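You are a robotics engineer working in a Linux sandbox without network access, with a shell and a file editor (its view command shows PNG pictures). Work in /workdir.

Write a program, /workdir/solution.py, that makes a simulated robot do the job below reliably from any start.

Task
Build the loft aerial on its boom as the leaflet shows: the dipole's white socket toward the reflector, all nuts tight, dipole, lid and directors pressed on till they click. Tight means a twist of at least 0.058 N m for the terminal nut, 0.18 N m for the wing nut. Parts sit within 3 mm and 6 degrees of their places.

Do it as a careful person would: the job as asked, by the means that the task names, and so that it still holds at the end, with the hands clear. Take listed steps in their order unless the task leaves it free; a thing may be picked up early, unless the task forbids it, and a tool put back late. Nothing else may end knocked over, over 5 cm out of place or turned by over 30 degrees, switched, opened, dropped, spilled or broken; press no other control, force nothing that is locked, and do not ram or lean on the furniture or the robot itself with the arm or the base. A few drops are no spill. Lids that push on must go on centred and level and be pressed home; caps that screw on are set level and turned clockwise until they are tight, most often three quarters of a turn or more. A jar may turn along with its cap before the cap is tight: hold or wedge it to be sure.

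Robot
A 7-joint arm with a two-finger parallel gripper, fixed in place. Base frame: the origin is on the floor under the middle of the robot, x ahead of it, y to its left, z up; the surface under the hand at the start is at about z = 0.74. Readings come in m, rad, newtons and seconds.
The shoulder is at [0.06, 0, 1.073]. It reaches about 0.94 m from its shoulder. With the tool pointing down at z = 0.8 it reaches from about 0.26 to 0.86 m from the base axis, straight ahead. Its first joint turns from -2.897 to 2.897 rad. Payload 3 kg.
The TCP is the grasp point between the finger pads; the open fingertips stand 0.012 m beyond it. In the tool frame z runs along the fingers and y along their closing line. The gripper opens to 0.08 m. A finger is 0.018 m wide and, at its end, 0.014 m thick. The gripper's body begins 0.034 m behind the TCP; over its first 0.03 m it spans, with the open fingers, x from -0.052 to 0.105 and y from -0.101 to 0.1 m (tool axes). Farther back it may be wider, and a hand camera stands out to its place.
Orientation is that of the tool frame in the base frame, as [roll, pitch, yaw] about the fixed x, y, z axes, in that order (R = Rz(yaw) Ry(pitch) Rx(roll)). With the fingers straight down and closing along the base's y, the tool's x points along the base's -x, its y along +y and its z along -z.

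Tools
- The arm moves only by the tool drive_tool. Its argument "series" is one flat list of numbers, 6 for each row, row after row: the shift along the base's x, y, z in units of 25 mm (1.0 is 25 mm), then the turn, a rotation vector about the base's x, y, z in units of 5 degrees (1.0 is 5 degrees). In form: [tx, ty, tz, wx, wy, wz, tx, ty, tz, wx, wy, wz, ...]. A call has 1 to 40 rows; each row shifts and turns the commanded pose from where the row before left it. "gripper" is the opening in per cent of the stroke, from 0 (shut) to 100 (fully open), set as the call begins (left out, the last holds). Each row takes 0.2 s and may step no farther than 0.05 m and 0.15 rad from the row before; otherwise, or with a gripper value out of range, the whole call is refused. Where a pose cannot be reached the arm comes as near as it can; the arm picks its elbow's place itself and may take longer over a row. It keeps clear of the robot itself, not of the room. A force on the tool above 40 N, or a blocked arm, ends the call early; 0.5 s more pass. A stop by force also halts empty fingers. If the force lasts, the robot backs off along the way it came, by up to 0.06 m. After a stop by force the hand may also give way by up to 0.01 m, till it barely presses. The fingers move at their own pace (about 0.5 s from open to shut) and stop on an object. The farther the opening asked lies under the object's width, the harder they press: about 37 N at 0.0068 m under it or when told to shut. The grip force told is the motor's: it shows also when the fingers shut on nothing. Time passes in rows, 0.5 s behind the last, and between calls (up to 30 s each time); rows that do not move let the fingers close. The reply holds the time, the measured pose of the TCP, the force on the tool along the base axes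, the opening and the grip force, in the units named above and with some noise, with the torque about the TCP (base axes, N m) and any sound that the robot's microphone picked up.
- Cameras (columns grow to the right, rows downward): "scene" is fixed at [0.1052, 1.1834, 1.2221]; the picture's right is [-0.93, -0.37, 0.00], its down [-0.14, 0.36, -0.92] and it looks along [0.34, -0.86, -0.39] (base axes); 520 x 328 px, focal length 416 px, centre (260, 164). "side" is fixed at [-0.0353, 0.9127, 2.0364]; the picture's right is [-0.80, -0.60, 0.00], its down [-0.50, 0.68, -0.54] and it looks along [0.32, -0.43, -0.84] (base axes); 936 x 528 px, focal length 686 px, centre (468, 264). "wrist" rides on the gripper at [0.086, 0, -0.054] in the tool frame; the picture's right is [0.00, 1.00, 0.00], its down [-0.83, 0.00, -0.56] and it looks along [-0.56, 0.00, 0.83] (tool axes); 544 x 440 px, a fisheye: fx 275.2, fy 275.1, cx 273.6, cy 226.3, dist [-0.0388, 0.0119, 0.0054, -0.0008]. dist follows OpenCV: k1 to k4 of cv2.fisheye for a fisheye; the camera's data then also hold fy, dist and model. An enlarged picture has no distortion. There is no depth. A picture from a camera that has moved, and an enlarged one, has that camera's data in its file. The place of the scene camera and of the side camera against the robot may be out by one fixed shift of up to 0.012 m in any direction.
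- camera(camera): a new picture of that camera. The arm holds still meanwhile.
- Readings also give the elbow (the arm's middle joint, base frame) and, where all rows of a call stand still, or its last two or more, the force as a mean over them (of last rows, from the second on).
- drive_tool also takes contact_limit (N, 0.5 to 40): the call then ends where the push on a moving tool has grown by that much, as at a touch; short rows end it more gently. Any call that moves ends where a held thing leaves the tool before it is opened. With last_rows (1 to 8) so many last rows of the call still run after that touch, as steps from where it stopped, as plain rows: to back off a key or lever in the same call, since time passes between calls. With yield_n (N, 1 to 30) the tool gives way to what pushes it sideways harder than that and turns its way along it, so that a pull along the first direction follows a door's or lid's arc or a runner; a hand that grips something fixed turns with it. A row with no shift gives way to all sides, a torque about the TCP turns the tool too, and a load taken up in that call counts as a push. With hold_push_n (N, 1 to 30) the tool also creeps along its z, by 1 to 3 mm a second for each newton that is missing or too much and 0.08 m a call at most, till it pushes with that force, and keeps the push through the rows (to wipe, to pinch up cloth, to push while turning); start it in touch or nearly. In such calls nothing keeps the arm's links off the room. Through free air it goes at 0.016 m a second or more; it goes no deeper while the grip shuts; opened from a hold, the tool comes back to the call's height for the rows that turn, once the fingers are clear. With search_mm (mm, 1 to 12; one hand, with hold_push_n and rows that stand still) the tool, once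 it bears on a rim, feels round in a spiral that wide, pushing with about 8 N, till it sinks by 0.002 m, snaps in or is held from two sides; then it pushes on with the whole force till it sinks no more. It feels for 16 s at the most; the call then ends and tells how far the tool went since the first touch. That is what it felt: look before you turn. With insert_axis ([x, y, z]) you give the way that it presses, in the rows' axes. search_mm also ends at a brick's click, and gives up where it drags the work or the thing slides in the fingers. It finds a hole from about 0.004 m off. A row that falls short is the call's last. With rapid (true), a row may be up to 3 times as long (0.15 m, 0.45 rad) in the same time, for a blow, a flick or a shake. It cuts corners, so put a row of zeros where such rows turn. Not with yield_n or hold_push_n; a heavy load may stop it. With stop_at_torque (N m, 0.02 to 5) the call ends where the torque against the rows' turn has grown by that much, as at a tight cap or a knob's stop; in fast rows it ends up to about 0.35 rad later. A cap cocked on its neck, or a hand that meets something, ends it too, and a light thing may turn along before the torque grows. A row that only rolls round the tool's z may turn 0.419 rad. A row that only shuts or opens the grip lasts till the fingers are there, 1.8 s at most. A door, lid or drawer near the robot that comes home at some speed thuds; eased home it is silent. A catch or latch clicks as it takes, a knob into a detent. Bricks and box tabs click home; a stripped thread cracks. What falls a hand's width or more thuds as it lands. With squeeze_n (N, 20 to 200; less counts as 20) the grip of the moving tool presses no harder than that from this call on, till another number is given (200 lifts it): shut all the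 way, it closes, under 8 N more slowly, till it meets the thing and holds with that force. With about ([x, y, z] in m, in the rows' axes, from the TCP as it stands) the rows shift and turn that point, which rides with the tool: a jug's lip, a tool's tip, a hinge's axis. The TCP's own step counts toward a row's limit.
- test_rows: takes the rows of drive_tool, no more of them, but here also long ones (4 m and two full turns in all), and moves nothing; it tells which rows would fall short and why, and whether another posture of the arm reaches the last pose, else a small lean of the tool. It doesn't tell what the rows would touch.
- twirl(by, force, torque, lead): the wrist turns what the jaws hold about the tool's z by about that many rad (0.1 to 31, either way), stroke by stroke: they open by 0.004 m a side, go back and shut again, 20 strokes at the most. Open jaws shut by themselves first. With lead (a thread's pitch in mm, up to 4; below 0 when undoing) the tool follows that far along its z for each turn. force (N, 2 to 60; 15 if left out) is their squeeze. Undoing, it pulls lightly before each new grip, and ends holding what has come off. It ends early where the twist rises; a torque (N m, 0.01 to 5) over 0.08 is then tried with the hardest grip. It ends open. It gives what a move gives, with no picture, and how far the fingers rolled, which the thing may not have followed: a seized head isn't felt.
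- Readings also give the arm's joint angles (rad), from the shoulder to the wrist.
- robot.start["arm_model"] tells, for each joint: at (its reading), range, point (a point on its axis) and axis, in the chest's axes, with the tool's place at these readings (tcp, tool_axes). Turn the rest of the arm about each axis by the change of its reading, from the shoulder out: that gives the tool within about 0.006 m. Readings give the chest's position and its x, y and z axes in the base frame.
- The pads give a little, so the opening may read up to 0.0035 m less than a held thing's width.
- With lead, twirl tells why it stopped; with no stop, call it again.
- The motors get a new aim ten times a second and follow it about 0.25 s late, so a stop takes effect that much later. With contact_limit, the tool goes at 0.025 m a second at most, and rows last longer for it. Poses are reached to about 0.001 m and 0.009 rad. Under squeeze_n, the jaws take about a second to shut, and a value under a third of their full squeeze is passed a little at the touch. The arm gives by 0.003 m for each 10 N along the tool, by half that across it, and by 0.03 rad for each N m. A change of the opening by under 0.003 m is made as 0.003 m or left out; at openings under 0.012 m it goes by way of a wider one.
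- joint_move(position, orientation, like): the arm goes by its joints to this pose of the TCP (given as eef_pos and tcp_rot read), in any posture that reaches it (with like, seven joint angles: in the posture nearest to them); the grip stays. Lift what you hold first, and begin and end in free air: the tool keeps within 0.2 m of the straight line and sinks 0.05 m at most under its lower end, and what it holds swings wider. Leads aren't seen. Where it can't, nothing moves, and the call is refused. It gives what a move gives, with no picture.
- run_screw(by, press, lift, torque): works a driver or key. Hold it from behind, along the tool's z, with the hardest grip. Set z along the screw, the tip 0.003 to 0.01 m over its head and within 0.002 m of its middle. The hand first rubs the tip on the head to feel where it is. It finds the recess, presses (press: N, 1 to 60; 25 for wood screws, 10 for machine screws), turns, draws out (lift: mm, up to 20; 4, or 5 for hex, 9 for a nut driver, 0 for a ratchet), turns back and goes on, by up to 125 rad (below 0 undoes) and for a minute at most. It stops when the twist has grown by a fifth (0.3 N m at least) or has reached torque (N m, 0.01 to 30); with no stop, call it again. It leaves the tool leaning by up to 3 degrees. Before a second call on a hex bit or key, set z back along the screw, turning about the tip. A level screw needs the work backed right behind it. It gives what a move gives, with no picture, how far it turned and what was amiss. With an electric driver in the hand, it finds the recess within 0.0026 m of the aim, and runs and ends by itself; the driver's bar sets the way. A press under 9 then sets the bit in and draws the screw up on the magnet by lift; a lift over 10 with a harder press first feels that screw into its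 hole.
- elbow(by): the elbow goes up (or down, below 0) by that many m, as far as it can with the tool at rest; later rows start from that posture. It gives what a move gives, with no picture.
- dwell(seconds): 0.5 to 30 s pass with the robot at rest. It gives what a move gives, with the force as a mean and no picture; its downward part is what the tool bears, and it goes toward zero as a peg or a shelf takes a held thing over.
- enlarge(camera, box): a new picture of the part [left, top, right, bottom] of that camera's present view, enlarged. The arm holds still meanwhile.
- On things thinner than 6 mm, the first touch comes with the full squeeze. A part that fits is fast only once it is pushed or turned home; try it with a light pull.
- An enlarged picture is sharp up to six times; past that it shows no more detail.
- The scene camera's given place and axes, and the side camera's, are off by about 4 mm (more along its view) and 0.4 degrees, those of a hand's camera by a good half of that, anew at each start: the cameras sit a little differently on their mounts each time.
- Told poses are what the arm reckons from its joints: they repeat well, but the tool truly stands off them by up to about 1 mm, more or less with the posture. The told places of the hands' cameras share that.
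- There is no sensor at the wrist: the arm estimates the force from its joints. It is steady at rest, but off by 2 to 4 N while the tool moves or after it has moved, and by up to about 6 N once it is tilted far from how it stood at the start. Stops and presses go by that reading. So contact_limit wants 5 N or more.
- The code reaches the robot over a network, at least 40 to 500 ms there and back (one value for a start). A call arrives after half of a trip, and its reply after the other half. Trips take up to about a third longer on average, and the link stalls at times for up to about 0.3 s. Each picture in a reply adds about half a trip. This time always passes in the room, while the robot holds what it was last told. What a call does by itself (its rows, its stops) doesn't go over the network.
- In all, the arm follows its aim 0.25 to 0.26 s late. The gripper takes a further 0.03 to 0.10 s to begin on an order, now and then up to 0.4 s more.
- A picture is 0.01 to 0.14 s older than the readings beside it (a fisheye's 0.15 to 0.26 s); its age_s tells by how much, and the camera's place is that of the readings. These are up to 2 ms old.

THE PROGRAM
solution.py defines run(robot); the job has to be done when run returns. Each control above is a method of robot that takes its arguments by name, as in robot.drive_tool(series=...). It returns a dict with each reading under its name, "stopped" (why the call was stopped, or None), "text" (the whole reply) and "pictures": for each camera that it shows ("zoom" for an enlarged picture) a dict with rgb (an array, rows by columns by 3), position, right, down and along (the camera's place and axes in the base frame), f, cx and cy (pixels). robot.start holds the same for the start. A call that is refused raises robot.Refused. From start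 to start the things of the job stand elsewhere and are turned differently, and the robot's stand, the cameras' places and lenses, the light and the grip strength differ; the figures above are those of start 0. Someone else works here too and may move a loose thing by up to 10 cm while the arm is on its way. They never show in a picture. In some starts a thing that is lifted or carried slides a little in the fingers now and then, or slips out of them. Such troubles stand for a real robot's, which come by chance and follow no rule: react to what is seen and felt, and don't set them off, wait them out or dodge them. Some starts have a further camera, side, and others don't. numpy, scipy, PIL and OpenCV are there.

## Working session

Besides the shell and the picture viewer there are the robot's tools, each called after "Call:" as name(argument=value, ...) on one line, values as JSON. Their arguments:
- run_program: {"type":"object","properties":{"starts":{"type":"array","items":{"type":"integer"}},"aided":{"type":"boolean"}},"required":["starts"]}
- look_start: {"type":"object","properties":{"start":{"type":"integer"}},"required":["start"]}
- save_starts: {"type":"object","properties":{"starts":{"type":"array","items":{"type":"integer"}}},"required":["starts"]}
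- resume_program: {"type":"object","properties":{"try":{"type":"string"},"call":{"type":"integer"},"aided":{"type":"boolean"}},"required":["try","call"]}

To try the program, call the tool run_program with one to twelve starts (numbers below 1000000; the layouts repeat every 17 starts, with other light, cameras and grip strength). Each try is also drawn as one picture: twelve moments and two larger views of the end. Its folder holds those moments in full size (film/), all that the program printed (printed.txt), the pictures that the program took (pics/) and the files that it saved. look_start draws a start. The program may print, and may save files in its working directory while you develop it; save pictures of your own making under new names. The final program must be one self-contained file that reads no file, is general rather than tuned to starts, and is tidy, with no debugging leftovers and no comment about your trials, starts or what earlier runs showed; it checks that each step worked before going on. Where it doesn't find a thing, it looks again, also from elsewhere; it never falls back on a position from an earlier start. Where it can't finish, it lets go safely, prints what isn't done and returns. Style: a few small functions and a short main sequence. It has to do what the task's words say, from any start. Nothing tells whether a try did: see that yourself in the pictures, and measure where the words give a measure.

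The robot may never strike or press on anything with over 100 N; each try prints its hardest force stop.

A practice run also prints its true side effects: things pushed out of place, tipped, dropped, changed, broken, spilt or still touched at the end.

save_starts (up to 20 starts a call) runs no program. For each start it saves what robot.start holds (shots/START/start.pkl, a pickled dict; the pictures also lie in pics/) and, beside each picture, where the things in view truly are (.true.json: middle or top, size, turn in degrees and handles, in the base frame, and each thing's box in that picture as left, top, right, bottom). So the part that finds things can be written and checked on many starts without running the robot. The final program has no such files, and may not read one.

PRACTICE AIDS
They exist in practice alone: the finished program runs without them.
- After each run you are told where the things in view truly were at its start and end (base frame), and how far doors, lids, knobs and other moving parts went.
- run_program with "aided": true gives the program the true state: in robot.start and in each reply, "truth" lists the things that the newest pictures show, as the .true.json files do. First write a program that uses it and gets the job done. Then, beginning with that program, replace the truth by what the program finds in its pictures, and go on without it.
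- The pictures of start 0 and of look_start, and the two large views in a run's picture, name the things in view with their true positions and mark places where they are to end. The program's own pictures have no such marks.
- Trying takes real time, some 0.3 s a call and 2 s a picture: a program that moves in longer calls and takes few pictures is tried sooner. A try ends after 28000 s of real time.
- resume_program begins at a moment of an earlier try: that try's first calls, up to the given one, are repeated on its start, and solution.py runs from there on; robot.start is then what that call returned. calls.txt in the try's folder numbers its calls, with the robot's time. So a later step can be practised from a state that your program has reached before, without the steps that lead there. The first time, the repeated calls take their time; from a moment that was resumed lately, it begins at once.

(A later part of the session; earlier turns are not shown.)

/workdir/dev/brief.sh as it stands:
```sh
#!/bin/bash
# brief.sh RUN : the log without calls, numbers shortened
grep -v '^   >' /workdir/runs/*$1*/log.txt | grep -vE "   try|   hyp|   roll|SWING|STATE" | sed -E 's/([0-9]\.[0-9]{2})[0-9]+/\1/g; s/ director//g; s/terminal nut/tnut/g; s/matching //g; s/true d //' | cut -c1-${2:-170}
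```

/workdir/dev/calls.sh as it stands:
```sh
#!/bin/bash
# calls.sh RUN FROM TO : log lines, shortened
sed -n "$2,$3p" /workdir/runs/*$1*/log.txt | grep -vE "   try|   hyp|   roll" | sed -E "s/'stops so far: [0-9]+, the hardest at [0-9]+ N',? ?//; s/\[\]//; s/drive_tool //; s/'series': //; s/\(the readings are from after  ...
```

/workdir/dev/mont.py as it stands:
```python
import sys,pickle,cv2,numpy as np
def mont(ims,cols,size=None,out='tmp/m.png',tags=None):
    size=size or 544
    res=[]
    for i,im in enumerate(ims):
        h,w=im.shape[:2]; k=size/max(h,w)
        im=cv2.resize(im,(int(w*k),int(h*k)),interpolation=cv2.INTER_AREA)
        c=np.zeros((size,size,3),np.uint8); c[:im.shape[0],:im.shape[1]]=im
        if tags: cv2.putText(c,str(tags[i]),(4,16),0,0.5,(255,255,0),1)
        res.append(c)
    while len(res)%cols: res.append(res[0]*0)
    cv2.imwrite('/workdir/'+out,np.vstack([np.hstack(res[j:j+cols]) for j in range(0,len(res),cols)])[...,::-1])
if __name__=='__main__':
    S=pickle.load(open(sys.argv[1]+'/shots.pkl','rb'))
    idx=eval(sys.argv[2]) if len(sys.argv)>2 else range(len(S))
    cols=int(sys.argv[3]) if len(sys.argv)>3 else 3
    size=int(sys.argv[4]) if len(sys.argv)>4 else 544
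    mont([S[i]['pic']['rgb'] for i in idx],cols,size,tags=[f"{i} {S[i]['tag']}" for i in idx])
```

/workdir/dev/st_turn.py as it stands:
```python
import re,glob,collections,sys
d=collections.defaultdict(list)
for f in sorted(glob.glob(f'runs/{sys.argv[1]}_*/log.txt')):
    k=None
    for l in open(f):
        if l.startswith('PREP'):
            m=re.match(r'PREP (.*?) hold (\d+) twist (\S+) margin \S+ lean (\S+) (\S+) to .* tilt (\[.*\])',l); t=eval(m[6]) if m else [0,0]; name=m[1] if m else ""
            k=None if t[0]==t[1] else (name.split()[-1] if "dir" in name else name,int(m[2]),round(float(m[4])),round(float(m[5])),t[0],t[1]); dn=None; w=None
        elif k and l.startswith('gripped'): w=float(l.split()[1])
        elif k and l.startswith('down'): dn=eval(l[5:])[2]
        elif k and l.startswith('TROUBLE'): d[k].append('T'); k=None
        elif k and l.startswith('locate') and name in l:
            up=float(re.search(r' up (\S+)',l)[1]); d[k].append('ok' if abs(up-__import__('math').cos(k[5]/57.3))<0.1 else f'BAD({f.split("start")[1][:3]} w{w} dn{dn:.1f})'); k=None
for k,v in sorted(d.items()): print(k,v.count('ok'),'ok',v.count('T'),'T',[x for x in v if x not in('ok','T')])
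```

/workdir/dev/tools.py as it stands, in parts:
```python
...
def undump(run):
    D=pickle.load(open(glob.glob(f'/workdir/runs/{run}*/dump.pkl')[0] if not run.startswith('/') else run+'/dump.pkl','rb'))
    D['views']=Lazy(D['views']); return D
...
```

```bash
cd /workdir; for s in 208 209 211 214 216 219; do echo "== $s"; dev/brief.sh 033_start$s 175 | grep -B3 -E "TROUBLE|high|LEVEL|pressed" | grep -vE "^--|^found|^survey|^seated" | cut -c1-175; done
```

```text
== 208
locate 23 reflector as reflector True q 0.85 sight 0.99 edges 0.73 moved 1.24 up 1.0 [[0.9, -0.4, 0.4] tilt 0 yaw 144.0 vs 144.0]
MOUNT reflector hold 0 margin 0.00 q7 -2.41
standoff 24 0.48 [-0.90, 0.24, 0.0] 0.87 [[0.1, 0.0, 0.4] tilt 0 yaw 144.0 vs 144.9]
TROUBLE the reflector is not where it was
PREP blue hold 2 twist 0 margin 0.00 lean -52.0 34.0 to [0.55, 0.08] tilt [90.0, 0.0]
standoff 106 0.85 [1.98, -2.73, 0.0] 0.04 [[2.1, -4.0, 0.3] tilt 90 yaw -93.0 vs -93.3]
gripped 23.6 23.8 [-0.28, 0.04, 0.01]
TROUBLE the hand was stopped on its way
standoff 111 0.85 [-2.09, 0.08, 0.0] 0.00 [[-1.6, -0.7, 0.3] tilt 90 yaw -43.0 vs 137.1]
gripped 23.6 23.8 [-0.04, 0.23, -0.38]
down [0.48, 0.21, 1.47]
   high 1.20 0.42
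locate 112 blue as blue True q 0.66 sight 0.99 edges 0.68 moved 3.37 up 1.0 [[2.4, 0.6, 0.7] tilt 0 yaw 138.0 vs 137.9]
MOUNT blue hold 0 margin 0.00 q7 -0.06
standoff 113 0.49 [0.45, -0.91, 0.0] 0.08 [[2.8, -0.3, 0.7] tilt 0 yaw 138.0 vs 138.0]
TROUBLE the blue is not where it was
== 209
==== STEP 1 wing nut t 281.3
locate 26 wing nut as wing nut True q 0.88 sight 0.99 edges 0.90 moved 1.34 up 0.0 [[1.3, 0.3, 0.2] tilt 90 yaw 28.0 vs 27.7]
LEVEL
standoff 27 0.90 [-0.59, -0.41, 0.0] 0.41 [[0.6, -0.2, 0.2] tilt 90 yaw 28.0 vs 27.3]
pressed [0.13, 0.13, -0.91]
PREP wing nut hold 1 twist 0 margin 0.00 lean 34.0 -51.5 to [-0.22, -0.13] tilt [121.0, 0.0]
standoff 31 0.95 [1.45, 0.07, 0.0] 0.59 [[1.8, 0.1, 0.4] tilt 121 yaw -17.0 vs -17.3]
gripped 32.7 34.2 [-0.58, 0.10, 0.10]
TROUBLE the hand was stopped on its way
locate 33 wing nut as wing nut True q 0.86 sight 0.99 edges 0.97 moved 1.29 up 0.0 [[1.6, 0.5, 0.2] tilt 90 yaw -30.0 vs -29.9]
LEVEL
standoff 34 0.91 [-1.31, -0.37, 0.0] 0.03 [[0.3, 0.1, 0.2] tilt 90 yaw -30.0 vs -29.9]
pressed [1.09, -0.13, -0.61]
PREP tnut hold 6 twist 0 margin 0.00 lean 34.0 -48.0 to [-0.24, -0.13] tilt [90.0, 0.0]
standoff 52 1.0 [-0.94, -0.45, 0.0] 0.31 [[0.5, 0.1, 0.4] tilt 90 yaw -131.0 vs -131.1]
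gripped 13.1 14.0 [0.32, -0.55, -0.72]
TROUBLE the hand was stopped on its way
PREP red hold 4 twist 0 margin 0.00 lean 0.0 0.0 to [0.71, 0.02] tilt [90.0, 90.0]
standoff 89 0.91 [0.16, 0.72, 0.0] 0.57 [[-0.0, 0.1, 0.2] tilt 90 yaw 178.0 vs 177.9]
gripped 23.7 23.8 [0.08, -0.20, 0.18]
   high 1.20 0.44
down [-0.13, -0.28, 0.38]
   high 1.20 0.44
MOUNT blue hold 1 margin 0.00 q7 -0.06
standoff 113 0.97 [-0.72, 0.37, 0.0] 0.03 [[-0.4, 0.5, 0.7] tilt 0 yaw -15.0 vs 164.5]
gripped 19.1 19.8 [0.26, -0.07, 0.08]
   high 1.20 0.03
== 211
PREP wing nut hold 1 twist 0 margin 0.00 lean 30.0 -52.0 to [0.13, -0.13] tilt [90.0, 0.0]
standoff 28 0.99 [-0.64, 0.09, 0.0] 0.20 [[0.9, 0.8, 0.3] tilt 90 yaw 159.0 vs 158.8]
gripped 32.6 34.2 [0.09, -0.13, -0.42]
   high 1.05 0.06
MOUNT board hold 0 margin 0.00 q7 0.05
standoff 38 1.0 [-0.85, -1.26, 0.0] 0.05 [[0.2, -0.0, 0.3] tilt 0 yaw -30.0 vs 149.8]
gripped 13.3 14.0 [-0.78, -0.88, -0.78]
TROUBLE the hand was stopped on its way
PREP tnut hold 6 twist 0 margin 0.00 lean 30.0 -48.0 to [0.69, -0.13] tilt [90.0, 0.0]
standoff 57 0.98 [0.55, -0.41, 0.0] 0.03 [[2.0, -0.0, 0.5] tilt 90 yaw 109.0 vs 109.4]
gripped 12.9 14.0 [-0.30, 0.08, 0.50]
   high 1.12 0.33
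down [0.53, -0.17, 1.24]
   high 1.20 0.43
locate 72 red as red True q 0.75 sight 0.99 edges 0.93 moved 1.47 up 0.0 [[0.1, 0.3, 0.3] tilt 90 yaw -131.0 vs -131.4]
PREP red hold 2 twist 0 margin 0.00 lean 0.0 0.0 to [0.33, -0.13] tilt [90.0, 90.0]
standoff 73 0.07 [0.29, -0.41, 0.0] 0.13 [[59.4, -65.2, 0.3] tilt 90 yaw -175.0 vs -131.5]
TROUBLE the red is not where it was
locate 97 blue as blue True q 0.75 sight 0.90 edges 0.50 moved 25.21 up 1.0 [[0.9, -0.9, -2.2] tilt 165 yaw 1.0 vs 2.3]
MOUNT blue hold 1 margin 0.00 q7 -0.45
standoff 98 0.33 [-0.59, 0.29, 0.0] 0.81 [[0.3, -0.6, -2.2] tilt 165 yaw 1.0 vs 3.1]
TROUBLE the blue is not where it was
locate 103 blue as blue True q 0.77 sight 0.94 edges 0.71 moved 0.95 up 0.0 [[0.5, 1.6, -0.7] tilt 90 yaw 126.0 vs -145.5]
PREP blue hold 2 twist 0 margin 0.00 lean 34.0 -52.0 to [-0.18, -0.03] tilt [90.0, 0.0]
standoff 104 0.36 [0.70, -1.55, 0.0] 0.74 [[1.2, 0.0, -0.7] tilt 90 yaw 126.0 vs -146.2]
TROUBLE the blue is not where it was
locate 109 blue as blue True q 0.82 sight 0.92 edges 0.64 moved 0.64 up 0.0 [[1.7, 1.5, -0.7] tilt 90 yaw 126.0 vs -140.0]
PREP blue hold 2 twist 0 margin 0.00 lean 34.0 -52.0 to [-0.18, -0.07] tilt [90.0, 0.0]
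standoff 110 0.47 [1.54, 0.88, 0.0] 1.54 [[3.2, 2.4, -0.7] tilt 90 yaw 126.0 vs -141.6]
TROUBLE the blue is not where it was
PREP blue hold 2 twist 0 margin 0.00 lean 34.0 -52.0 to [0.57, -0.11] tilt [90.0, 0.0]
standoff 118 0.96 [1.56, 0.32, 0.0] 0.58 [[1.7, 0.6, 0.3] tilt 90 yaw 4.0 vs 4.1]
gripped 23.7 23.8 [-0.01, -0.03, 0.06]
TROUBLE the hand was stopped on its way
PREP blue hold 2 twist 0 margin 0.00 lean -48.0 34.0 to [0.57, -0.03] tilt [90.0, 0.0]
standoff 135 0.84 [0.70, -0.08, 0.0] 0.16 [[1.4, 0.8, 0.3] tilt 90 yaw 46.0 vs 46.0]
gripped 23.7 23.8 [-0.40, -0.84, -0.73]
TROUBLE the hand was stopped on its way
== 214
==== STEP 1 wing nut t 309.1
locate 27 wing nut as wing nut True q 0.88 sight 0.99 edges 0.92 moved 3.34 up 0.0 [[0.7, 1.7, 0.4] tilt 90 yaw 38.0 vs 37.5]
LEVEL
standoff 28 0.90 [-1.68, -1.08, 0.0] 0.08 [[-1.0, 0.6, 0.4] tilt 90 yaw 38.0 vs 37.5]
pressed [-0.17, -0.30, -1.07]
MOUNT tnut hold 5 margin 0.00 q7 -1.46
standoff 46 1.0 [-0.90, 1.72, 0.0] 0.88 [[0.7, 1.6, 0.6] tilt 0 yaw -164.0 vs 6.3]
gripped 12.7 14.0 [0.87, 0.06, -0.02]
   high 1.12 0.03
MOUNT tnut hold 1 margin 0.00 q7 -1.50
standoff 52 1.0 [-1.35, -1.51, 0.0] 0.11 [[-1.2, 1.5, 0.6] tilt 0 yaw 110.0 vs 7.5]
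gripped 12.7 14.0 [-0.22, 0.00, 0.37]
   high 1.20 0.03
PREP red hold 2 twist 0 margin 0.00 lean 34.0 -52.0 to [0.65, -0.01] tilt [90.0, 0.0]
standoff 64 0.89 [0.00, -0.46, 0.0] 0.07 [[-0.2, 0.8, 0.4] tilt 90 yaw 149.0 vs 149.4]
gripped 23.4 23.8 [-0.05, 0.06, -0.47]
   high 1.20 0.41
locate 65 red as red True q 0.73 sight 0.99 edges 0.89 moved 0.74 up 1.0 [[-0.3, 0.6, 0.8] tilt 0 yaw -111.0 vs 69.2]
MOUNT red hold 1 margin 0.00 q7 -2.68
standoff 66 0.0 [0.22, -0.08, 0.0] 0.70 [[63.9, 58.5, 0.8] tilt 0 yaw -110.0 vs 68.5]
TROUBLE the red is not where it was
PREP blue hold 2 twist 0 margin 0.00 lean 34.0 -52.0 to [0.57, -0.11] tilt [90.0, 0.0]
standoff 89 0.94 [-1.29, -0.62, 0.0] 0.17 [[-0.7, 0.9, 0.4] tilt 90 yaw 82.0 vs 82.4]
gripped 23.4 23.8 [0.19, 0.03, -0.57]
   high 1.05 0.05
== 216
==== STEP 1 wing nut t 235.7
locate 23 wing nut as wing nut True q 0.87 sight 0.99 edges 0.91 moved 3.28 up 0.0 [[-0.5, 0.3, 0.3] tilt 90 yaw 28.0 vs 27.8]
LEVEL
standoff 24 0.91 [0.18, -1.58, 0.0] 0.17 [[-0.3, -1.3, 0.3] tilt 90 yaw 28.0 vs 27.7]
pressed [0.08, 0.05, -1.05]
standoff 50 0.98 [-0.34, 0.56, 0.0] 0.27 [[-0.0, -0.7, 0.6] tilt 90 yaw -117.0 vs -117.4]
gripped 12.9 14.0 [-0.35, -0.10, 0.08]
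down [-0.34, 0.48, 0.22]
   high 1.12 0.36
== 219
locate 23 wing nut as wing nut True q 0.88 sight 0.99 edges 1.0 moved 4.12 up 0.0 [[0.5, -0.6, 0.3] tilt 90 yaw -22.0 vs -21.1]
LEVEL
standoff 24 0.07 [0.20, -2.31, 0.0] 1.50 [[-24.1, -50.0, 1.3] tilt 121 yaw -35.0 vs -19.6]
TROUBLE the wing nut is not where it was
in hand 40 wing nut 0.64 [-0.45, -0.57, -1.18] [0.03, -0.14, 0.31] [[-0.4, 0.7, 0.5] tilt 0 yaw -91.0 vs -90.5] 
seat 0.87 [-0.21, 0.47, -2.18]
   where [5.09, 1.91, 2.37]
TROUBLE the wing nut missed its stud
standoff 68 0.89 [-0.20, 0.50, 0.0] 0.31 [[-0.4, 1.2, 0.5] tilt 90 yaw 159.0 vs 159.3]
gripped 13.0 14.0 [-0.30, -0.11, 0.07]
down [0.17, -0.89, 0.98]
   high 1.12 0.35
```

```bash
cd /workdir; python3 dev/st_turn.py 033 | head -40
```

```text
('director', 2, -52, 34, 90.0, 0.0) 5 ok 1 T []
('director', 2, -48, 34, 90.0, 0.0) 1 ok 1 T []
('director', 2, 34, -52, 90.0, 0.0) 25 ok 3 T []
('terminal nut', 6, -52, 34, 90.0, 0.0) 3 ok 0 T []
('terminal nut', 6, 30, -48, 90.0, 0.0) 4 ok 0 T []
('terminal nut', 6, 34, -48, 90.0, 0.0) 6 ok 1 T []
('wing nut', 1, 30, -52, 90.0, 0.0) 1 ok 0 T []
('wing nut', 1, 34, -52, 121.0, 0.0) 5 ok 1 T []
```

```bash
cd /workdir; dev/brief.sh 033_start211 190 | awk '/STEP 11/{f=1} f' | head -64
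```

```text
==== STEP 11 blue t 2029.3
locate 97 blue as blue True q 0.75 sight 0.90 edges 0.50 moved 25.21 up 1.0 [[0.9, -0.9, -2.2] tilt 165 yaw 1.0 vs 2.3]
MOUNT blue hold 1 margin 0.00 q7 -0.45
standoff 98 0.33 [-0.59, 0.29, 0.0] 0.81 [[0.3, -0.6, -2.2] tilt 165 yaw 1.0 vs 3.1]
TROUBLE the blue is not where it was
found blue 0.89 0.89 0.87 [[0.5, -0.5, -2.2] tilt 165 yaw 1.0 vs 3.6]
survey 99 missing []
locate 100 blue as blue False q 0.73 sight 0.81 edges 0.5 moved 0.96 up -1.0 [[1.5, -0.4, -2.2] tilt 165 yaw 1.0 vs 3.3]
found blue 0.87 0.88 0.86 [[0.8, -1.0, -2.2] tilt 165 yaw 1.0 vs 2.9]
survey 101 missing []
locate 102 blue as blue True q 0.76 sight 0.92 edges 0.61 moved 0.59 up -1.0 [[0.3, -0.6, -2.2] tilt 165 yaw 1.0 vs 5.1]
locate 103 blue as blue True q 0.77 sight 0.94 edges 0.71 moved 0.95 up 0.0 [[0.5, 1.6, -0.7] tilt 90 yaw 126.0 vs -145.5]
PREP blue hold 2 twist 0 margin 0.00 lean 34.0 -52.0 to [-0.18, -0.03] tilt [90.0, 0.0]
standoff 104 0.36 [0.70, -1.55, 0.0] 0.74 [[1.2, 0.0, -0.7] tilt 90 yaw 126.0 vs -146.2]
TROUBLE the blue is not where it was
found blue 0.84 0.90 0.85 [[-0.1, 1.4, -0.7] tilt 90 yaw 126.0 vs -146.8]
survey 105 missing []
locate 106 blue as blue False q 0.67 sight 0.82 edges 0.47 moved 2.33 up -1.0 [[1.7, 0.0, -2.2] tilt 165 yaw 1.0 vs 3.0]
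found blue 0.86 0.88 0.84 [[0.5, -0.2, -2.2] tilt 165 yaw 1.0 vs 3.2]
survey 107 missing []
locate 108 blue as blue True q 0.76 sight 0.91 edges 0.56 moved 0.50 up -1.0 [[0.4, -0.7, -2.2] tilt 165 yaw 1.0 vs 4.9]
locate 109 blue as blue True q 0.82 sight 0.92 edges 0.64 moved 0.64 up 0.0 [[1.7, 1.5, -0.7] tilt 90 yaw 126.0 vs -140.0]
PREP blue hold 2 twist 0 margin 0.00 lean 34.0 -52.0 to [-0.18, -0.07] tilt [90.0, 0.0]
standoff 110 0.47 [1.54, 0.88, 0.0] 1.54 [[3.2, 2.4, -0.7] tilt 90 yaw 126.0 vs -141.6]
TROUBLE the blue is not where it was
found blue 0.84 0.90 0.85 [[0.1, 1.5, -0.7] tilt 90 yaw 126.0 vs -146.8]
survey 111 missing []
locate 112 blue as blue False q 0.65 sight 0.83 edges 0.46 moved 2.05 up -1.0 [[1.3, 0.4, -2.2] tilt 165 yaw 1.0 vs 3.2]
found blue 0.86 0.88 0.83 [[0.7, -0.6, -2.2] tilt 165 yaw 1.0 vs 3.1]
survey 113 missing []
locate 114 blue as blue True q 0.74 sight 0.91 edges 0.55 moved 0.18 up -1.0 [[0.5, -0.5, -2.2] tilt 165 yaw 1.0 vs 5.0]
locate 115 blue as blue True q 0.81 sight 0.92 edges 0.66 moved 0.61 up 0.0 [[1.8, 1.2, -0.7] tilt 90 yaw 126.0 vs -140.1]
PREP blue hold 4 twist 0 margin 0.00 lean 0.0 0.0 to [-0.18, 0.02] tilt [90.0, 90.0]
standoff 116 0.64 [-0.23, -0.36, 0.0] 2.71 [[1.5, 1.0, -0.7] tilt 90 yaw 126.0 vs -142.8]
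gripped 23.7 23.8 [-0.40, 0.58, 0.36]
down [0.03, -0.06, 0.46]
locate 117 blue as blue True q 0.68 sight 0.99 edges 0.87 moved 28.75 up 0.0 [[0.1, 0.2, 0.3] tilt 90 yaw 4.0 vs 3.5]
PREP blue hold 2 twist 0 margin 0.00 lean 34.0 -52.0 to [0.57, -0.11] tilt [90.0, 0.0]
standoff 118 0.96 [1.56, 0.32, 0.0] 0.58 [[1.7, 0.6, 0.3] tilt 90 yaw 4.0 vs 4.1]
gripped 23.7 23.8 [-0.01, -0.03, 0.06]
TROUBLE the hand was stopped on its way
found blue 0.86 0.99 0.76 [[1.3, 0.2, 0.3] tilt 90 yaw -27.0 vs -20.3]
survey 119 missing []
locate 120 blue as blue True q 0.72 sight 0.99 edges 0.86 moved 0.34 up 0.0 [[1.6, 0.1, 0.3] tilt 90 yaw -27.0 vs -20.8]
PREP blue hold 2 twist 0 margin 0.00 lean 34.0 -52.0 to [0.51, -0.13] tilt [90.0, 0.0]
standoff 121 0.95 [0.72, -0.84, 0.0] 0.20 [[2.3, -0.8, 0.3] tilt 90 yaw -27.0 vs -20.6]
gripped 23.7 23.8 [0.40, 0.65, 0.26]
down [-0.54, -0.43, 2.22]
locate 122 blue as blue True q 0.84 sight 0.99 edges 0.93 moved 0.46 up 1.0 [[0.0, -0.3, 0.8] tilt 0 yaw -140.0 vs 40.0]
MOUNT blue hold 1 margin 0.00 q7 -0.45
standoff 123 0.96 [0.86, 0.50, 0.0] 0.15 [[0.9, 0.2, 0.8] tilt 0 yaw -140.0 vs 40.2]
gripped 18.9 19.8 [0.08, 0.09, -0.03]
in hand 124 blue 0.83 [-0.36, -0.11, -1.32] [-0.01, -0.12, 0.14] [[0.9, 0.1, 1.8] tilt 0 yaw 135.0 vs -44.8] 
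seat 0.73 [0.36, 0.28, -1.32]
   where [-0.80, 0.19, 1.62]
seated 125 blue 0.90 [-0.51, -0.18, 1.79] [0.11, 0.06, 0.23] [[1.5, 0.3, -0.2] tilt 0 yaw 135.0 vs -45.0]
==== STEP 12 blue t 2438.7
locate 126 blue as blue True q 0.78 sight 0.99 edges 0.90 moved 1.64 up 0.0 [[1.1, 0.8, 0.3] tilt 90 yaw -140.0 vs -140.1]
PREP blue hold 2 twist 0 margin 0.00 lean 34.0 -52.0 to [-0.18, 0.02] tilt [90.0, 0.0]
standoff 127 0.92 [-0.88, -0.75, 0.0] 0.22 [[0.2, -0.0, 0.3] tilt 90 yaw -140.0 vs -139.9]
gripped 23.7 23.8 [0.26, -0.14, 0.36]
down [-0.09, 0.04, 0.42]
locate 128 blue as blue True q 0.86 sight 0.99 edges 0.88 moved 0.61 up 1.0 [[1.3, 0.7, 0.8] tilt 0 yaw 39.0 vs 39.3]
MOUNT blue hold 0 margin 0.00 q7 -0.53
```

```bash
cd /workdir; cat src/f_find.py
```

```text
# ---------------------------------------------------------------- finding things

def spot_boom(view, height):
    """The best place in a wide view for a bright bar of the boom's length: (score, pose)."""
    grey = np.log(view.smooth.min(2) + 10)
    cells = np.arange(-0.6, 0.6, 0.003)
    along = np.r_[[-0.5] * 10, [1.0] * 171, [-0.5] * 10].astype(np.float32) / 171
    best = (0.0, None)
    for yaw in np.arange(0, 180, 1.0):
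        frame = shift(*view.camera[:2, 3], height) @ turn(Z, yaw)
        level = view.top_view(grey, frame, cells)
        sides = np.maximum(np.roll(level, 6, 0), np.roll(level, -6, 0))
        ridge = np.clip((level - sides) / 0.5, 0, 1) * (np.minimum(np.roll(level, 8, 0), np.roll(level, -8, 0)) > 0)
        score = cv2.sepFilter2D(ridge, -1, along, np.ones(3, np.float32) / 3, borderType=cv2.BORDER_CONSTANT)
        row, column = np.unravel_index(score.argmax(), score.shape)
        if score[row, column] > best[0]:
            best = score[row, column], frame @ shift(cells[column], cells[row])
    return best


def find_boom(arm):
    """Looks over the table from high up, first where the fixed camera is aimed. The stud's end of
    the boom is the one on the robot's left."""
    scene = camera_pose(arm.robot.start["pictures"]["scene"])
    aimed_at = scene[:3, 3] + scene[:3, 2] * (TABLE_Z - scene[2, 3]) / scene[2, 2]
    for offset in (15, 40, -5, 65, 25, 5):
        bearing = heading(aimed_at) + offset
        goal = pointing_down(apply(turn(Z, bearing), (0.6, 0, 1.22)), bearing, -15)
        arm.swing(goal, arm.kinematics.postures(goal[None])[0][0])
        view = arm.picture((70, 30, 474, 300))
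        score, middle = spot_boom(view, TABLE_Z + BOOM_HEIGHT)
        if score > 0.85:
            boom = middle @ turn(Z, 180 * (np.cross(middle[:3, 3], middle[:3, 0])[2] > 0)) @ shift(-0.198)
            values, _ = fit(lambda at: [(view, BOOM, on_table(boom, at), view.fingers())], (0.01, 0.01, 1e-5, 0.02), (8, 4, 2, 1))
            return on_table(boom, values)
    raise Trouble("the boom was not found")


def on_table(T, values):
    """The pose shifted along the base's axes and turned about the upright through it."""
    return shift(*(T[:3, 3] + values[:3])) @ turn(Z, np.degrees(values[3])) @ shift(*-T[:3, 3]) @ T


def calibrate(arm, bench):
    """Finds the boom's pose and the camera's true place on the hand, from pictures of the fingers
    and of the boom with the hand rolled three ways."""
    views = []
    for x, rolls in ((0.05, (1.2, -0.9, -3.0)), (0.35, (-3.0, -0.9, 1.2))):
        spot = apply(bench.boom, (x, -0.02, 0.22))
        posture = arm.kinematics.postures(pointing_down(spot, heading(spot))[None])[0][0]
        for posture[6] in rolls:
            arm.swing(arm.kinematics.forward(posture[None])[0][0], posture)
            views.append(arm.look(apply(bench.boom, [(x - 0.11, 0, 0), (x + 0.11, 0, 0)]), 0.02))
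    fingers = [arm.look(apply(arm.tool, (0, 0.047 * s, 0)), 0.02) for s in SIDES]

    def scene(values):
        for view in views + fingers:
            view.camera = view.told @ nudge(values[4:])
        boom = on_table(bench.boom, values)
        return ([(view, BOOM, boom, view.fingers()) for view in views]
                + [(view, FINGER, T, []) for view in fingers for _, T in view.fingers()])

    spread = (0.01, 0.01, 0.00015, 0.02) + (0.004,) * 3 + (0.005,) * 3
    values, _ = fit(lambda values: scene(values)[:len(views)], spread, (5, 3, 1.5, 0.7))
    values, share = fit(scene, spread, (1.5, 0.7, 0.3, 0.15, 0.1), values)
    bench.boom, arm.correction = on_table(bench.boom, values), nudge(values[4:])
    arm.table_colour = np.median([view.middle_colour for view in views], axis=0)
    return share


class Sighting:
    """A place where a kind of part explains a picture's colours: over an area (m2) in all, and so
    well (up to 1) for the share of it that is in sight. Its edges are the share that was found, and
    its weight is what all that speaks for it."""

    def __init__(self, kind, pose, area, quality, in_sight):
        self.kind, self.pose, self.area, self.quality, self.in_sight = kind, pose, area, quality, in_sight
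        self.edges = self.weight = 0.0

    sure = property(lambda self: self.in_sight > 0.5 and self.edges > 0.5 and self.quality + self.edges > 1.15)


def stencil(kind, T, eye, frame, cells):
    """The part as the eye sees it against the frame's plane, in three layers: the faces of its own
    colour, its tubes, and a rim round it where its colour should not be."""
    labels, eye, T = np.zeros((len(cells),) * 2, np.uint8), apply(inv(frame), eye), inv(frame) @ T
    solids = [(apply(T, solid), LOOKS_LIKE.get(c, c)) for solid, c in zip(kind.shape.solids, kind.shape.colours)]
    for points, colour in sorted(solids, key=lambda solid: solid[0][:, 2].max() - (solid[1] == "mirror")):
        cast = eye[:2] + (points[:, :2] - eye[:2]) * eye[2] / np.maximum(eye[2] - points[:, 2:], 0.01)
        fill(labels, (cast - cells[0]) / (cells[1] - cells[0]), {kind.colour: 1, "tube": 2}.get(colour, 3))
    rim = cv2.dilate(labels, np.ones((7, 7))).astype(bool) & (labels == 0)
    return np.dstack([labels == 1, labels == 2, rim]).astype(np.float32)


def search(view, open_sight, table, kind, rest, spot, reach):
    """The best turn and place, within a reach of a spot, for a kind of part in one of its rests."""
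    cell = np.clip(kind.radius / 45, 0.5 * MM, 5 * MM)
    own, grey = view.colour(kind.colour), view.colour("light")
    evidence = np.dstack([2 * own - 1, 1.3 * grey - 0.3, -own, np.ones_like(own)]) * open_sight[..., None]
    frame = shift(*spot[:2], table[2, 3] + 0.01)
    slant = np.linalg.norm((view.eye - spot)[:2]) / (view.eye - spot)[2]
    size = int((kind.radius + slant * (kind.shape.high - kind.shape.low)[2]) / cell) + 4
    slack = int(reach / cell) + 1
    laid = view.top_view(evidence, frame, cell * np.arange(-size - slack, size + slack + 1))
    colours, sight = np.ascontiguousarray(laid[..., :3]), laid[..., 3]

    def attempt(yaw):
        T = shift(*spot[:2], table[2, 3]) @ turn(Z, yaw) @ rest
        layers = stencil(kind, T, view.eye, frame, cell * np.arange(-size, size + 1))
        scores = cv2.matchTemplate(colours, layers, cv2.TM_CCORR)
        row, column = np.unravel_index(scores.argmax(), scores.shape)
        body = layers[..., 0] + 0.6 * layers[..., 1]
        seen = (body * sight[row:row + len(body), column:column + len(body)]).sum()
        return Sighting(kind, shift(cell * (column - slack), cell * (row - slack)) @ T, scores.max() * cell ** 2,
                        scores.max() / (seen + 1), seen / (body.sum() + 1))

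    tries = {yaw: attempt(yaw) for yaw in range(0, 360 // (len(kind.twins) if abs(rest[2, 2]) > 0.99 else 1), 10)}
    best = sorted(tries, key=lambda yaw: -tries[yaw].area)[:4]
    return max([tries[best[0]]] + [attempt(yaw + step) for yaw in best for step in (-5, -2.5, 2.5, 5)],
               key=lambda sighting: sighting.area)


def about_middle(kind, T, values):
    """The pose shifted and turned about the part's middle, along and about the base's axes."""
    middle = apply(T, kind.middle)
    return shift(*middle) @ nudge(values) @ shift(*-middle) @ T


def upright(T):
    return bool(T[2, 2] > 0.94)


def refine(view, kind, T, blockers, reach=3.0, rise=0.05):
    """Fits a part that rests on the table to the view's edges, within a reach along the table and a
    rise across it (mm)."""
    def pose(values):
        return about_middle(kind, T, np.r_[values[:3], 0, 0, values[3]])

    values, share = fit(lambda at: [(view, kind.shape, pose(at), view.hand() + blockers)],
                        (reach * MM, reach * MM, rise * MM, 0.1), np.geomspace(reach / 2, 0.35, 4))
    return pose(values * (1, 1, 0, 1)), share


def identify(view, bench, others, candidates, spot, reach):
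    """The likeliest sighting near a spot of one of the candidates, each a kind in one of its rests."""
    open_sight = view.uncovered(others + view.hand())
    sightings = [search(view, open_sight, bench.table, kind, rest, spot, reach + 0.4 * kind.radius) for kind, rest in candidates]
    most = max(sighting.area * (sighting.in_sight > 0.5) for sighting in sightings)
    for sighting in sightings:
        if sighting.area > 0.7 * most and sighting.quality > 0.25:
            kind = sighting.kind
            sighting.pose, sighting.edges = refine(view, kind, sighting.pose, others, max(3.0, 40 * kind.radius))
            sighting.weight = sighting.area * (sighting.edges - 0.5) * len(outline(view, kind.shape, sighting.pose, others))
    log('   hyp', [(s.kind.name[:3], round(np.degrees(np.arccos(np.clip(s.pose[2, 2], -1, 1)))), round(57 * s.pose[2, 0]), round(float(s.area * 1e4), 1), round(float(s.quality), 2), round(s.edges, 2), round(float(s.weight * 1e2), 1)) for s in sightings if s.edges])
    return max(sightings, key=lambda sighting: (sighting.sure, sighting.weight))


def candidates(kinds, parts):
    """The kinds in their usual rests, and in the others too if one of the parts may have tumbled."""
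    tumbled = {part.kind for part in parts if part.tumbled}
    return [(kind, rest) for kind in kinds for rest in kind.rests[:None if kind in tumbled else kind.usual]]


def spot_leaflet(view, bench):
    """The leaflet's pose as a wide view shows it, or None."""
    spot, open_sight = apply(bench.table, (0.2, 0.29, 0)), view.uncovered(bench.things() + view.hand())
    for reach in (0.14, 0.06, 0.03, 0.02):
        found = search(view, open_sight, bench.table, SHEET, SHEET.rests[0], spot, reach)
        spot = apply(found.pose, SHEET.middle) * (1, 1, 0) + spot * Z
    pose, share = refine(view, SHEET, found.pose, bench.things(), 10.0)
    log('leaflet', found.quality, found.in_sight, share, check(SHEET, pose))
    return pose if found.quality > 0.6 and found.in_sight > 0.6 and share > 0.6 else None


def on_bench(bench, kind, points):
    """Whether the middle of such a part may be at the points. The large ones may reach over to
    the next table, which holds other things."""
    x, y, _ = apply(inv(bench.table), points).T
    return (x > (-0.5 if kind.radius > 0.1 else -0.35)) & (x < WALL_X - 0.01) & (y > TABLE_FRONT) & (y < WALL_Y - 0.01)


def patches(view, bench, kind):
    """The middles of the unexplained patches of a kind's colour, the largest first."""
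    cell, frame = 0.002, bench.table @ shift(0.2, 0.0, 0.01)
    cells = np.arange(-0.7, 0.7, cell)
    laid = view.top_view(view.colour(kind.colour) * view.uncovered(bench.things() + view.hand()), frame, cells)
    _, _, stats, middles = cv2.connectedComponentsWithStats(np.uint8(cv2.GaussianBlur(laid, (0, 0), 1.0) > 0.5))
    areas = stats[1:, cv2.CC_STAT_AREA] * cell ** 2
    spots = apply(frame, np.c_[middles[1:] * cell + cells[0], np.zeros(len(areas))])
    likely = (areas > 0.0035 * kind.radius) & on_bench(bench, kind, spots)
    return spots[likely][np.argsort(-areas[likely])]


def in_view(view, part, blockers):
    """The share of a part that a view should show."""
    points = apply(part.pose, part.shape.cloud)
    shown = view.shows(view.project(points))
    for shape, T in view.hand() + blockers:
        shown[shown] = ~shape.hides(apply(inv(T), points[shown]), apply(inv(T), view.eye))
    return shown.mean()


def notice(view, bench):
    """Forgets the loose parts that the view shows to be gone, and finds in it those that are missing."""
    for part in bench.loose():
        others = bench.things(part)
        if in_view(view, part, others) > 0.7:
            pose, share = refine(view, part.kind, part.pose, others)
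            if share <= 0.5: log('FORGET', part.kind.name, share, check(part.kind, part.pose))
            part.pose = pose
            if share <= 0.5:
                part.lose(part.middle)
    for kinds in LOOK_ALIKES:
        tried = []
        while len(tried) < 10 and (missing := {part.kind: part for part in bench.missing() if part.kind in kinds}):
            spots = [spot for spot in patches(view, bench, kinds[-1]) if all(np.linalg.norm(spot - t) > 0.01 for t in tried)]
            if not spots:
                break
            tried.append(spots[0])
            found = identify(view, bench, bench.things(), candidates(kinds, bench.missing()), spots[0], 0.008)
            log('   try', found.kind.name, found.sure, found.quality, found.in_sight, found.edges, apply(inv(bench.table), spots[0])[:2])
            if found.sure and found.kind in missing and on_bench(bench, found.kind, apply(found.pose, found.kind.middle)):
                missing[found.kind].pose = found.pose
                log('found', found.kind.name, found.quality, found.in_sight, found.edges, check(found.kind, found.pose))
```

```bash
cd /workdir; dev/brief.sh 033_start211 150 | grep -nE "blue|FORGET" | head -8; cat > tmp/t2.py <<'E'
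exec(open('/workdir/dev/tools.py').read())
D=undump('033_start211'); V=D['views']
mont([V[i].rgb for i in (97,98,103,104)],4,(400,330),tags=['97','98','103','104'])
E
python3 tmp/t2.py
```

```text
4:found blue 0.88 0.99 0.86 [[0.9, 0.2, 0.3] tilt 90 yaw 46.0 vs 46.0]
5:found blue 0.85 0.99 0.85 [[0.9, -0.3, 0.3] tilt 90 yaw -144.0 vs -145.5]
6:found blue 0.77 0.76 0.79 [[0.9, 1.8, 0.3] tilt 90 yaw -39.0 vs -40.3]
37:locate 21 blue as blue True q 0.79 sight 0.84 edges 0.85 moved 0.36 up 0.0 [[0.7, -0.3, 0.3] tilt 90 yaw -39.0 vs -39.2]
38:PREP blue hold 11 twist -20.84 margin 0.00 lean 16.0 16.0 to [0.57, -0.11] tilt [90.0, 90.0]
223:==== STEP 11 blue t 2029.3
224:locate 97 blue as blue True q 0.75 sight 0.90 edges 0.50 moved 25.21 up 1.0 [[0.9, -0.9, -2.2] tilt 165 yaw 1.0 vs 2.3]
225:MOUNT blue hold 1 margin 0.00 q7 -0.45Traceback (most recent call last):
  File "/workdir/tmp/t2.py", line 3, in <module>
    mont([V[i].rgb for i in (97,98,103,104)],4,(400,330),tags=['97','98','103','104'])
    ~~~~^^^^^^^^^^^^^^^^^^^^^^^^^^^^^^^^^^^^^^^^^^^^^^^^^^^^^^^^^^^^^^^^^^^^^^^^^^^^^^
  File "/workdir/dev/mont.py", line 6, in mont
    h,w=im.shape[:2]; k=size/max(h,w)
                        ~~~~^~~~~~~~~
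TypeError: unsupported operand type(s) for /: 'tuple' and 'int'
```

View /workdir/tmp/m.png

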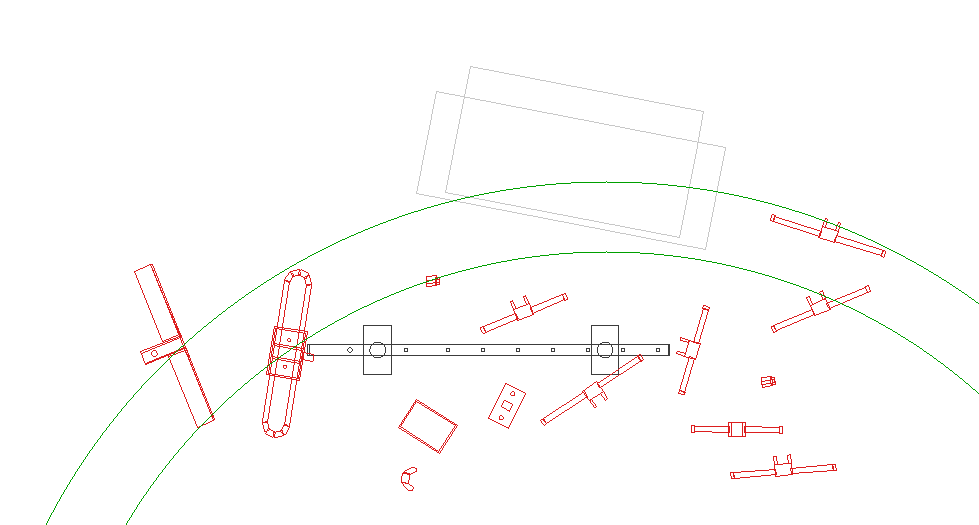

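```bash
cd /workdir; sed -i 's/(400,330)/380/' tmp/t2.py; python3 tmp/t2.py; dev/brief.sh 033_start211 200 | sed -n 37,42p; dev/brief.sh 033_start211 150 | grep -nE "TROUBLE|STEP" | head -20
```

```text
locate 21 blue as blue True q 0.79 sight 0.84 edges 0.85 moved 0.36 up 0.0 [[0.7, -0.3, 0.3] tilt 90 yaw -39.0 vs -39.2]
PREP blue hold 11 twist -20.84 margin 0.00 lean 16.0 16.0 to [0.57, -0.11] tilt [90.0, 90.0]
standoff 22 0.93 [-0.72, -0.62, 0.0] 0.51 [[-0.0, -0.9, 0.3] tilt 90 yaw -39.0 vs -38.6]
gripped 8.1 8.0 [-2.74, 3.99, 1.14]
down [0.23, -0.73, 0.74]
locate 23 reflector as reflector True q 0.88 sight 0.99 edges 0.84 moved 1.35 up 1.0 [[0.6, 0.2, 0.4] tilt 0 yaw -21.0 vs -20.7]
21:==== STEP 0 reflector t 86.0
53:==== STEP 1 wing nut t 323.1
71:==== STEP 2 dipole t 612.7
80:==== STEP 3 board t 671.8
85:TROUBLE the hand was stopped on its way
102:==== STEP 4 tnut t 811.6
121:==== STEP 5 tnut t 1086.3
142:==== STEP 6 lid t 1406.1
151:==== STEP 7 red t 1466.6
165:==== STEP 8 red t 1589.8
169:TROUBLE the red is not where it was
190:==== STEP 9 yellow t 1771.6
204:==== STEP 10 yellow t 1884.1
223:==== STEP 11 blue t 2029.3
227:TROUBLE the blue is not where it was
237:TROUBLE the blue is not where it was
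247:TROUBLE the blue is not where it was
263:TROUBLE the hand was stopped on its way
279:==== STEP 12 blue t 2438.7
293:==== STEP 13 blue t 2534.4
```

View /workdir/tmp/m.png

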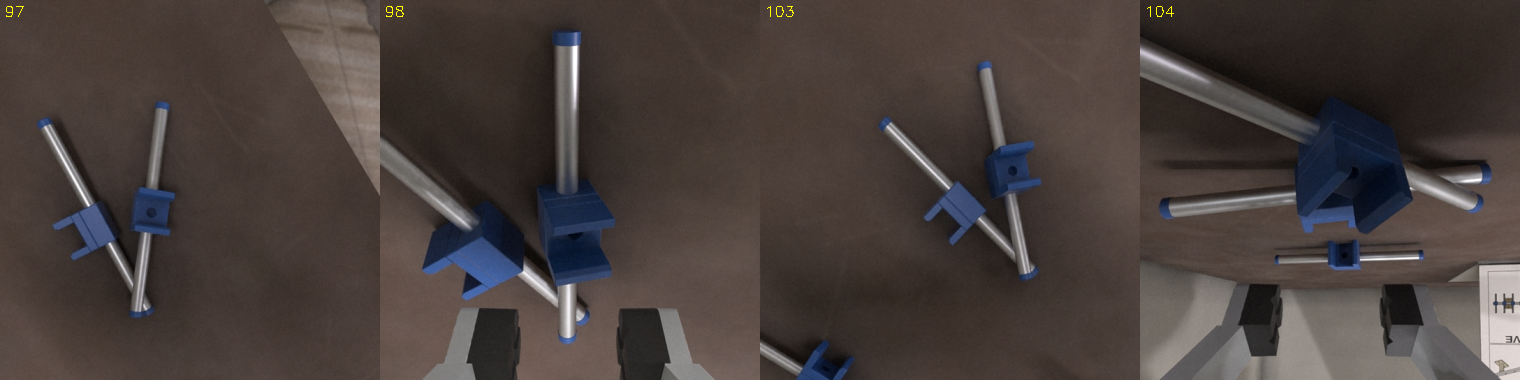

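```bash
cd /workdir; n=$(grep -n "missed its stud" runs/033_start219/log.txt | cut -d: -f1); dev/calls.sh 033_start219 $((n-14)) $((n+3)) 400 | sed -E 's/; the commanded pose.*\[the tool/ [the tool/'; grep -h -A8 "in hand.*wing nut" runs/0{29,33}_*/log.txt | grep -E "where" | sed -E 's/([0-9]\.[0-9]{1})[0-9]+/\1/g' | tr '\n' ' '
```

```text
   > 420.9 {1, cl: 8} p [0.4128, 0.3878, 0.7568] F [1.9, -0.9, 0.3] Tz -0.19 w 0.0264 0.0  
   > 422.6 {4, gripper: 0.0, squeeze_n: 60} p [0.4128, 0.3878, 0.7568] F [1.8, -0.9, 0.1] Tz -0.19 w 0.0127 43.0  
gripped 12.7 13.8 [-0.715, -0.1405, 0.8616]
   > 425.0 {6, cl: 12} p [0.4131, 0.3873, 0.7907] F [0.3, -0.4, 0.1] Tz -0.33 w 0.0127 42.8  
   > 430.9 {26} p [0.5693, 0.4651, 0.8705] F [0.2, -0.1, 1.8] Tz -0.18 w 0.0127 43.0  
   > 431.8 {1} p [0.5696, 0.4647, 0.8648] F [0.0, -0.1, 1.1] Tz 0.0 w 0.0127 42.8  
in hand 40 wing nut 0.6452 [-0.4597, -0.5788, -1.1811] [0.0317, -0.1431, 0.3199] [true d [-0.4, 0.7, 0.5] tilt 0 yaw -91.0 vs -90.5] 
seat 0.8722 [-0.2121, 0.4704, -2.186]
   > 433.6 {2, cl: 8} p [0.5688, 0.4645, 0.8504] F [0.3, -0.4, 1.3] Tz -0.08 w 0.0127 43.3  
   > 434.5 {1, cl: 8} p [0.5687, 0.4645, 0.8505] F [0.2, -0.4, 1.2] Tz -0.08 w 0.0127 43.1  
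   > 435.4 {1, cl: 8} p [0.5689, 0.4635, 0.8506] F [0.4, 0.2, 1.0] Tz -0.13 w 0.0127 43.1  
   > 436.4 {1, cl: 8} p [0.5689, 0.4635, 0.8506] F [0.4, 0.2, 1.2] Tz -0.13 w 0.0127 42.6  
   > 442.4 {5, hold_push_n: 6, search_mm: 3} p [0.5709, 0.4589, 0.84] F [1.9, -0.7, 2.6] Tz -0.05 w 0.0121 43.4 stopped in row 5: it sank and bears again, or is held from two sides [the tool went since the first touch: [0.0018, -0.0048, -0.0068], stopped in row 5: it sank and bears again, or is held from two sides; the commanded pose is now the measured 
   where [5.0957, 1.9195, 2.3788]
TROUBLE the wing nut missed its stud
   > 444.7 {2, cl: 15} p [0.5713, 0.4586, 0.8801] F [0.3, -0.7, 0.9] Tz -0.09 w 0.0121 42.9  
   > 450.4 {25} p [0.4137, 0.3874, 0.8698] F [2.9, -1.0, 0.8] Tz -0.13 w 0.0121 42.8  
   > 451.5 {2} p [0.4133, 0.3883, 0.7908] F [0.2, -1.4, 0.9] Tz -0.14 w 0.0121 42.7  
   where [0.0, 0.8, 8.9]    where [-1.6, -0.8, 7.9]    where [-0.9, 0.7, 7.4]    where [-0.6, -1.3, 8.2]    where [-0.3, 0.0, 7.7]    where [-1.1, 0.0, 7.2]    where [-1.2, 1.2, 7.9]    where [-0.3, -1.3, 8.2]    where [-0.9, 0.5, 8.2]    where [0.4, 0.5, 8.3]    where [0.0, -0.9, 8.3]    where [0.4, -1.4, 7.9]    where [2.8, 1.7, 8.3]    where [-0.3, 0.2, 8.0]    where [5.0, 1.9, 2.3]    where [-0.9, 1.0, 8.6] 
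```

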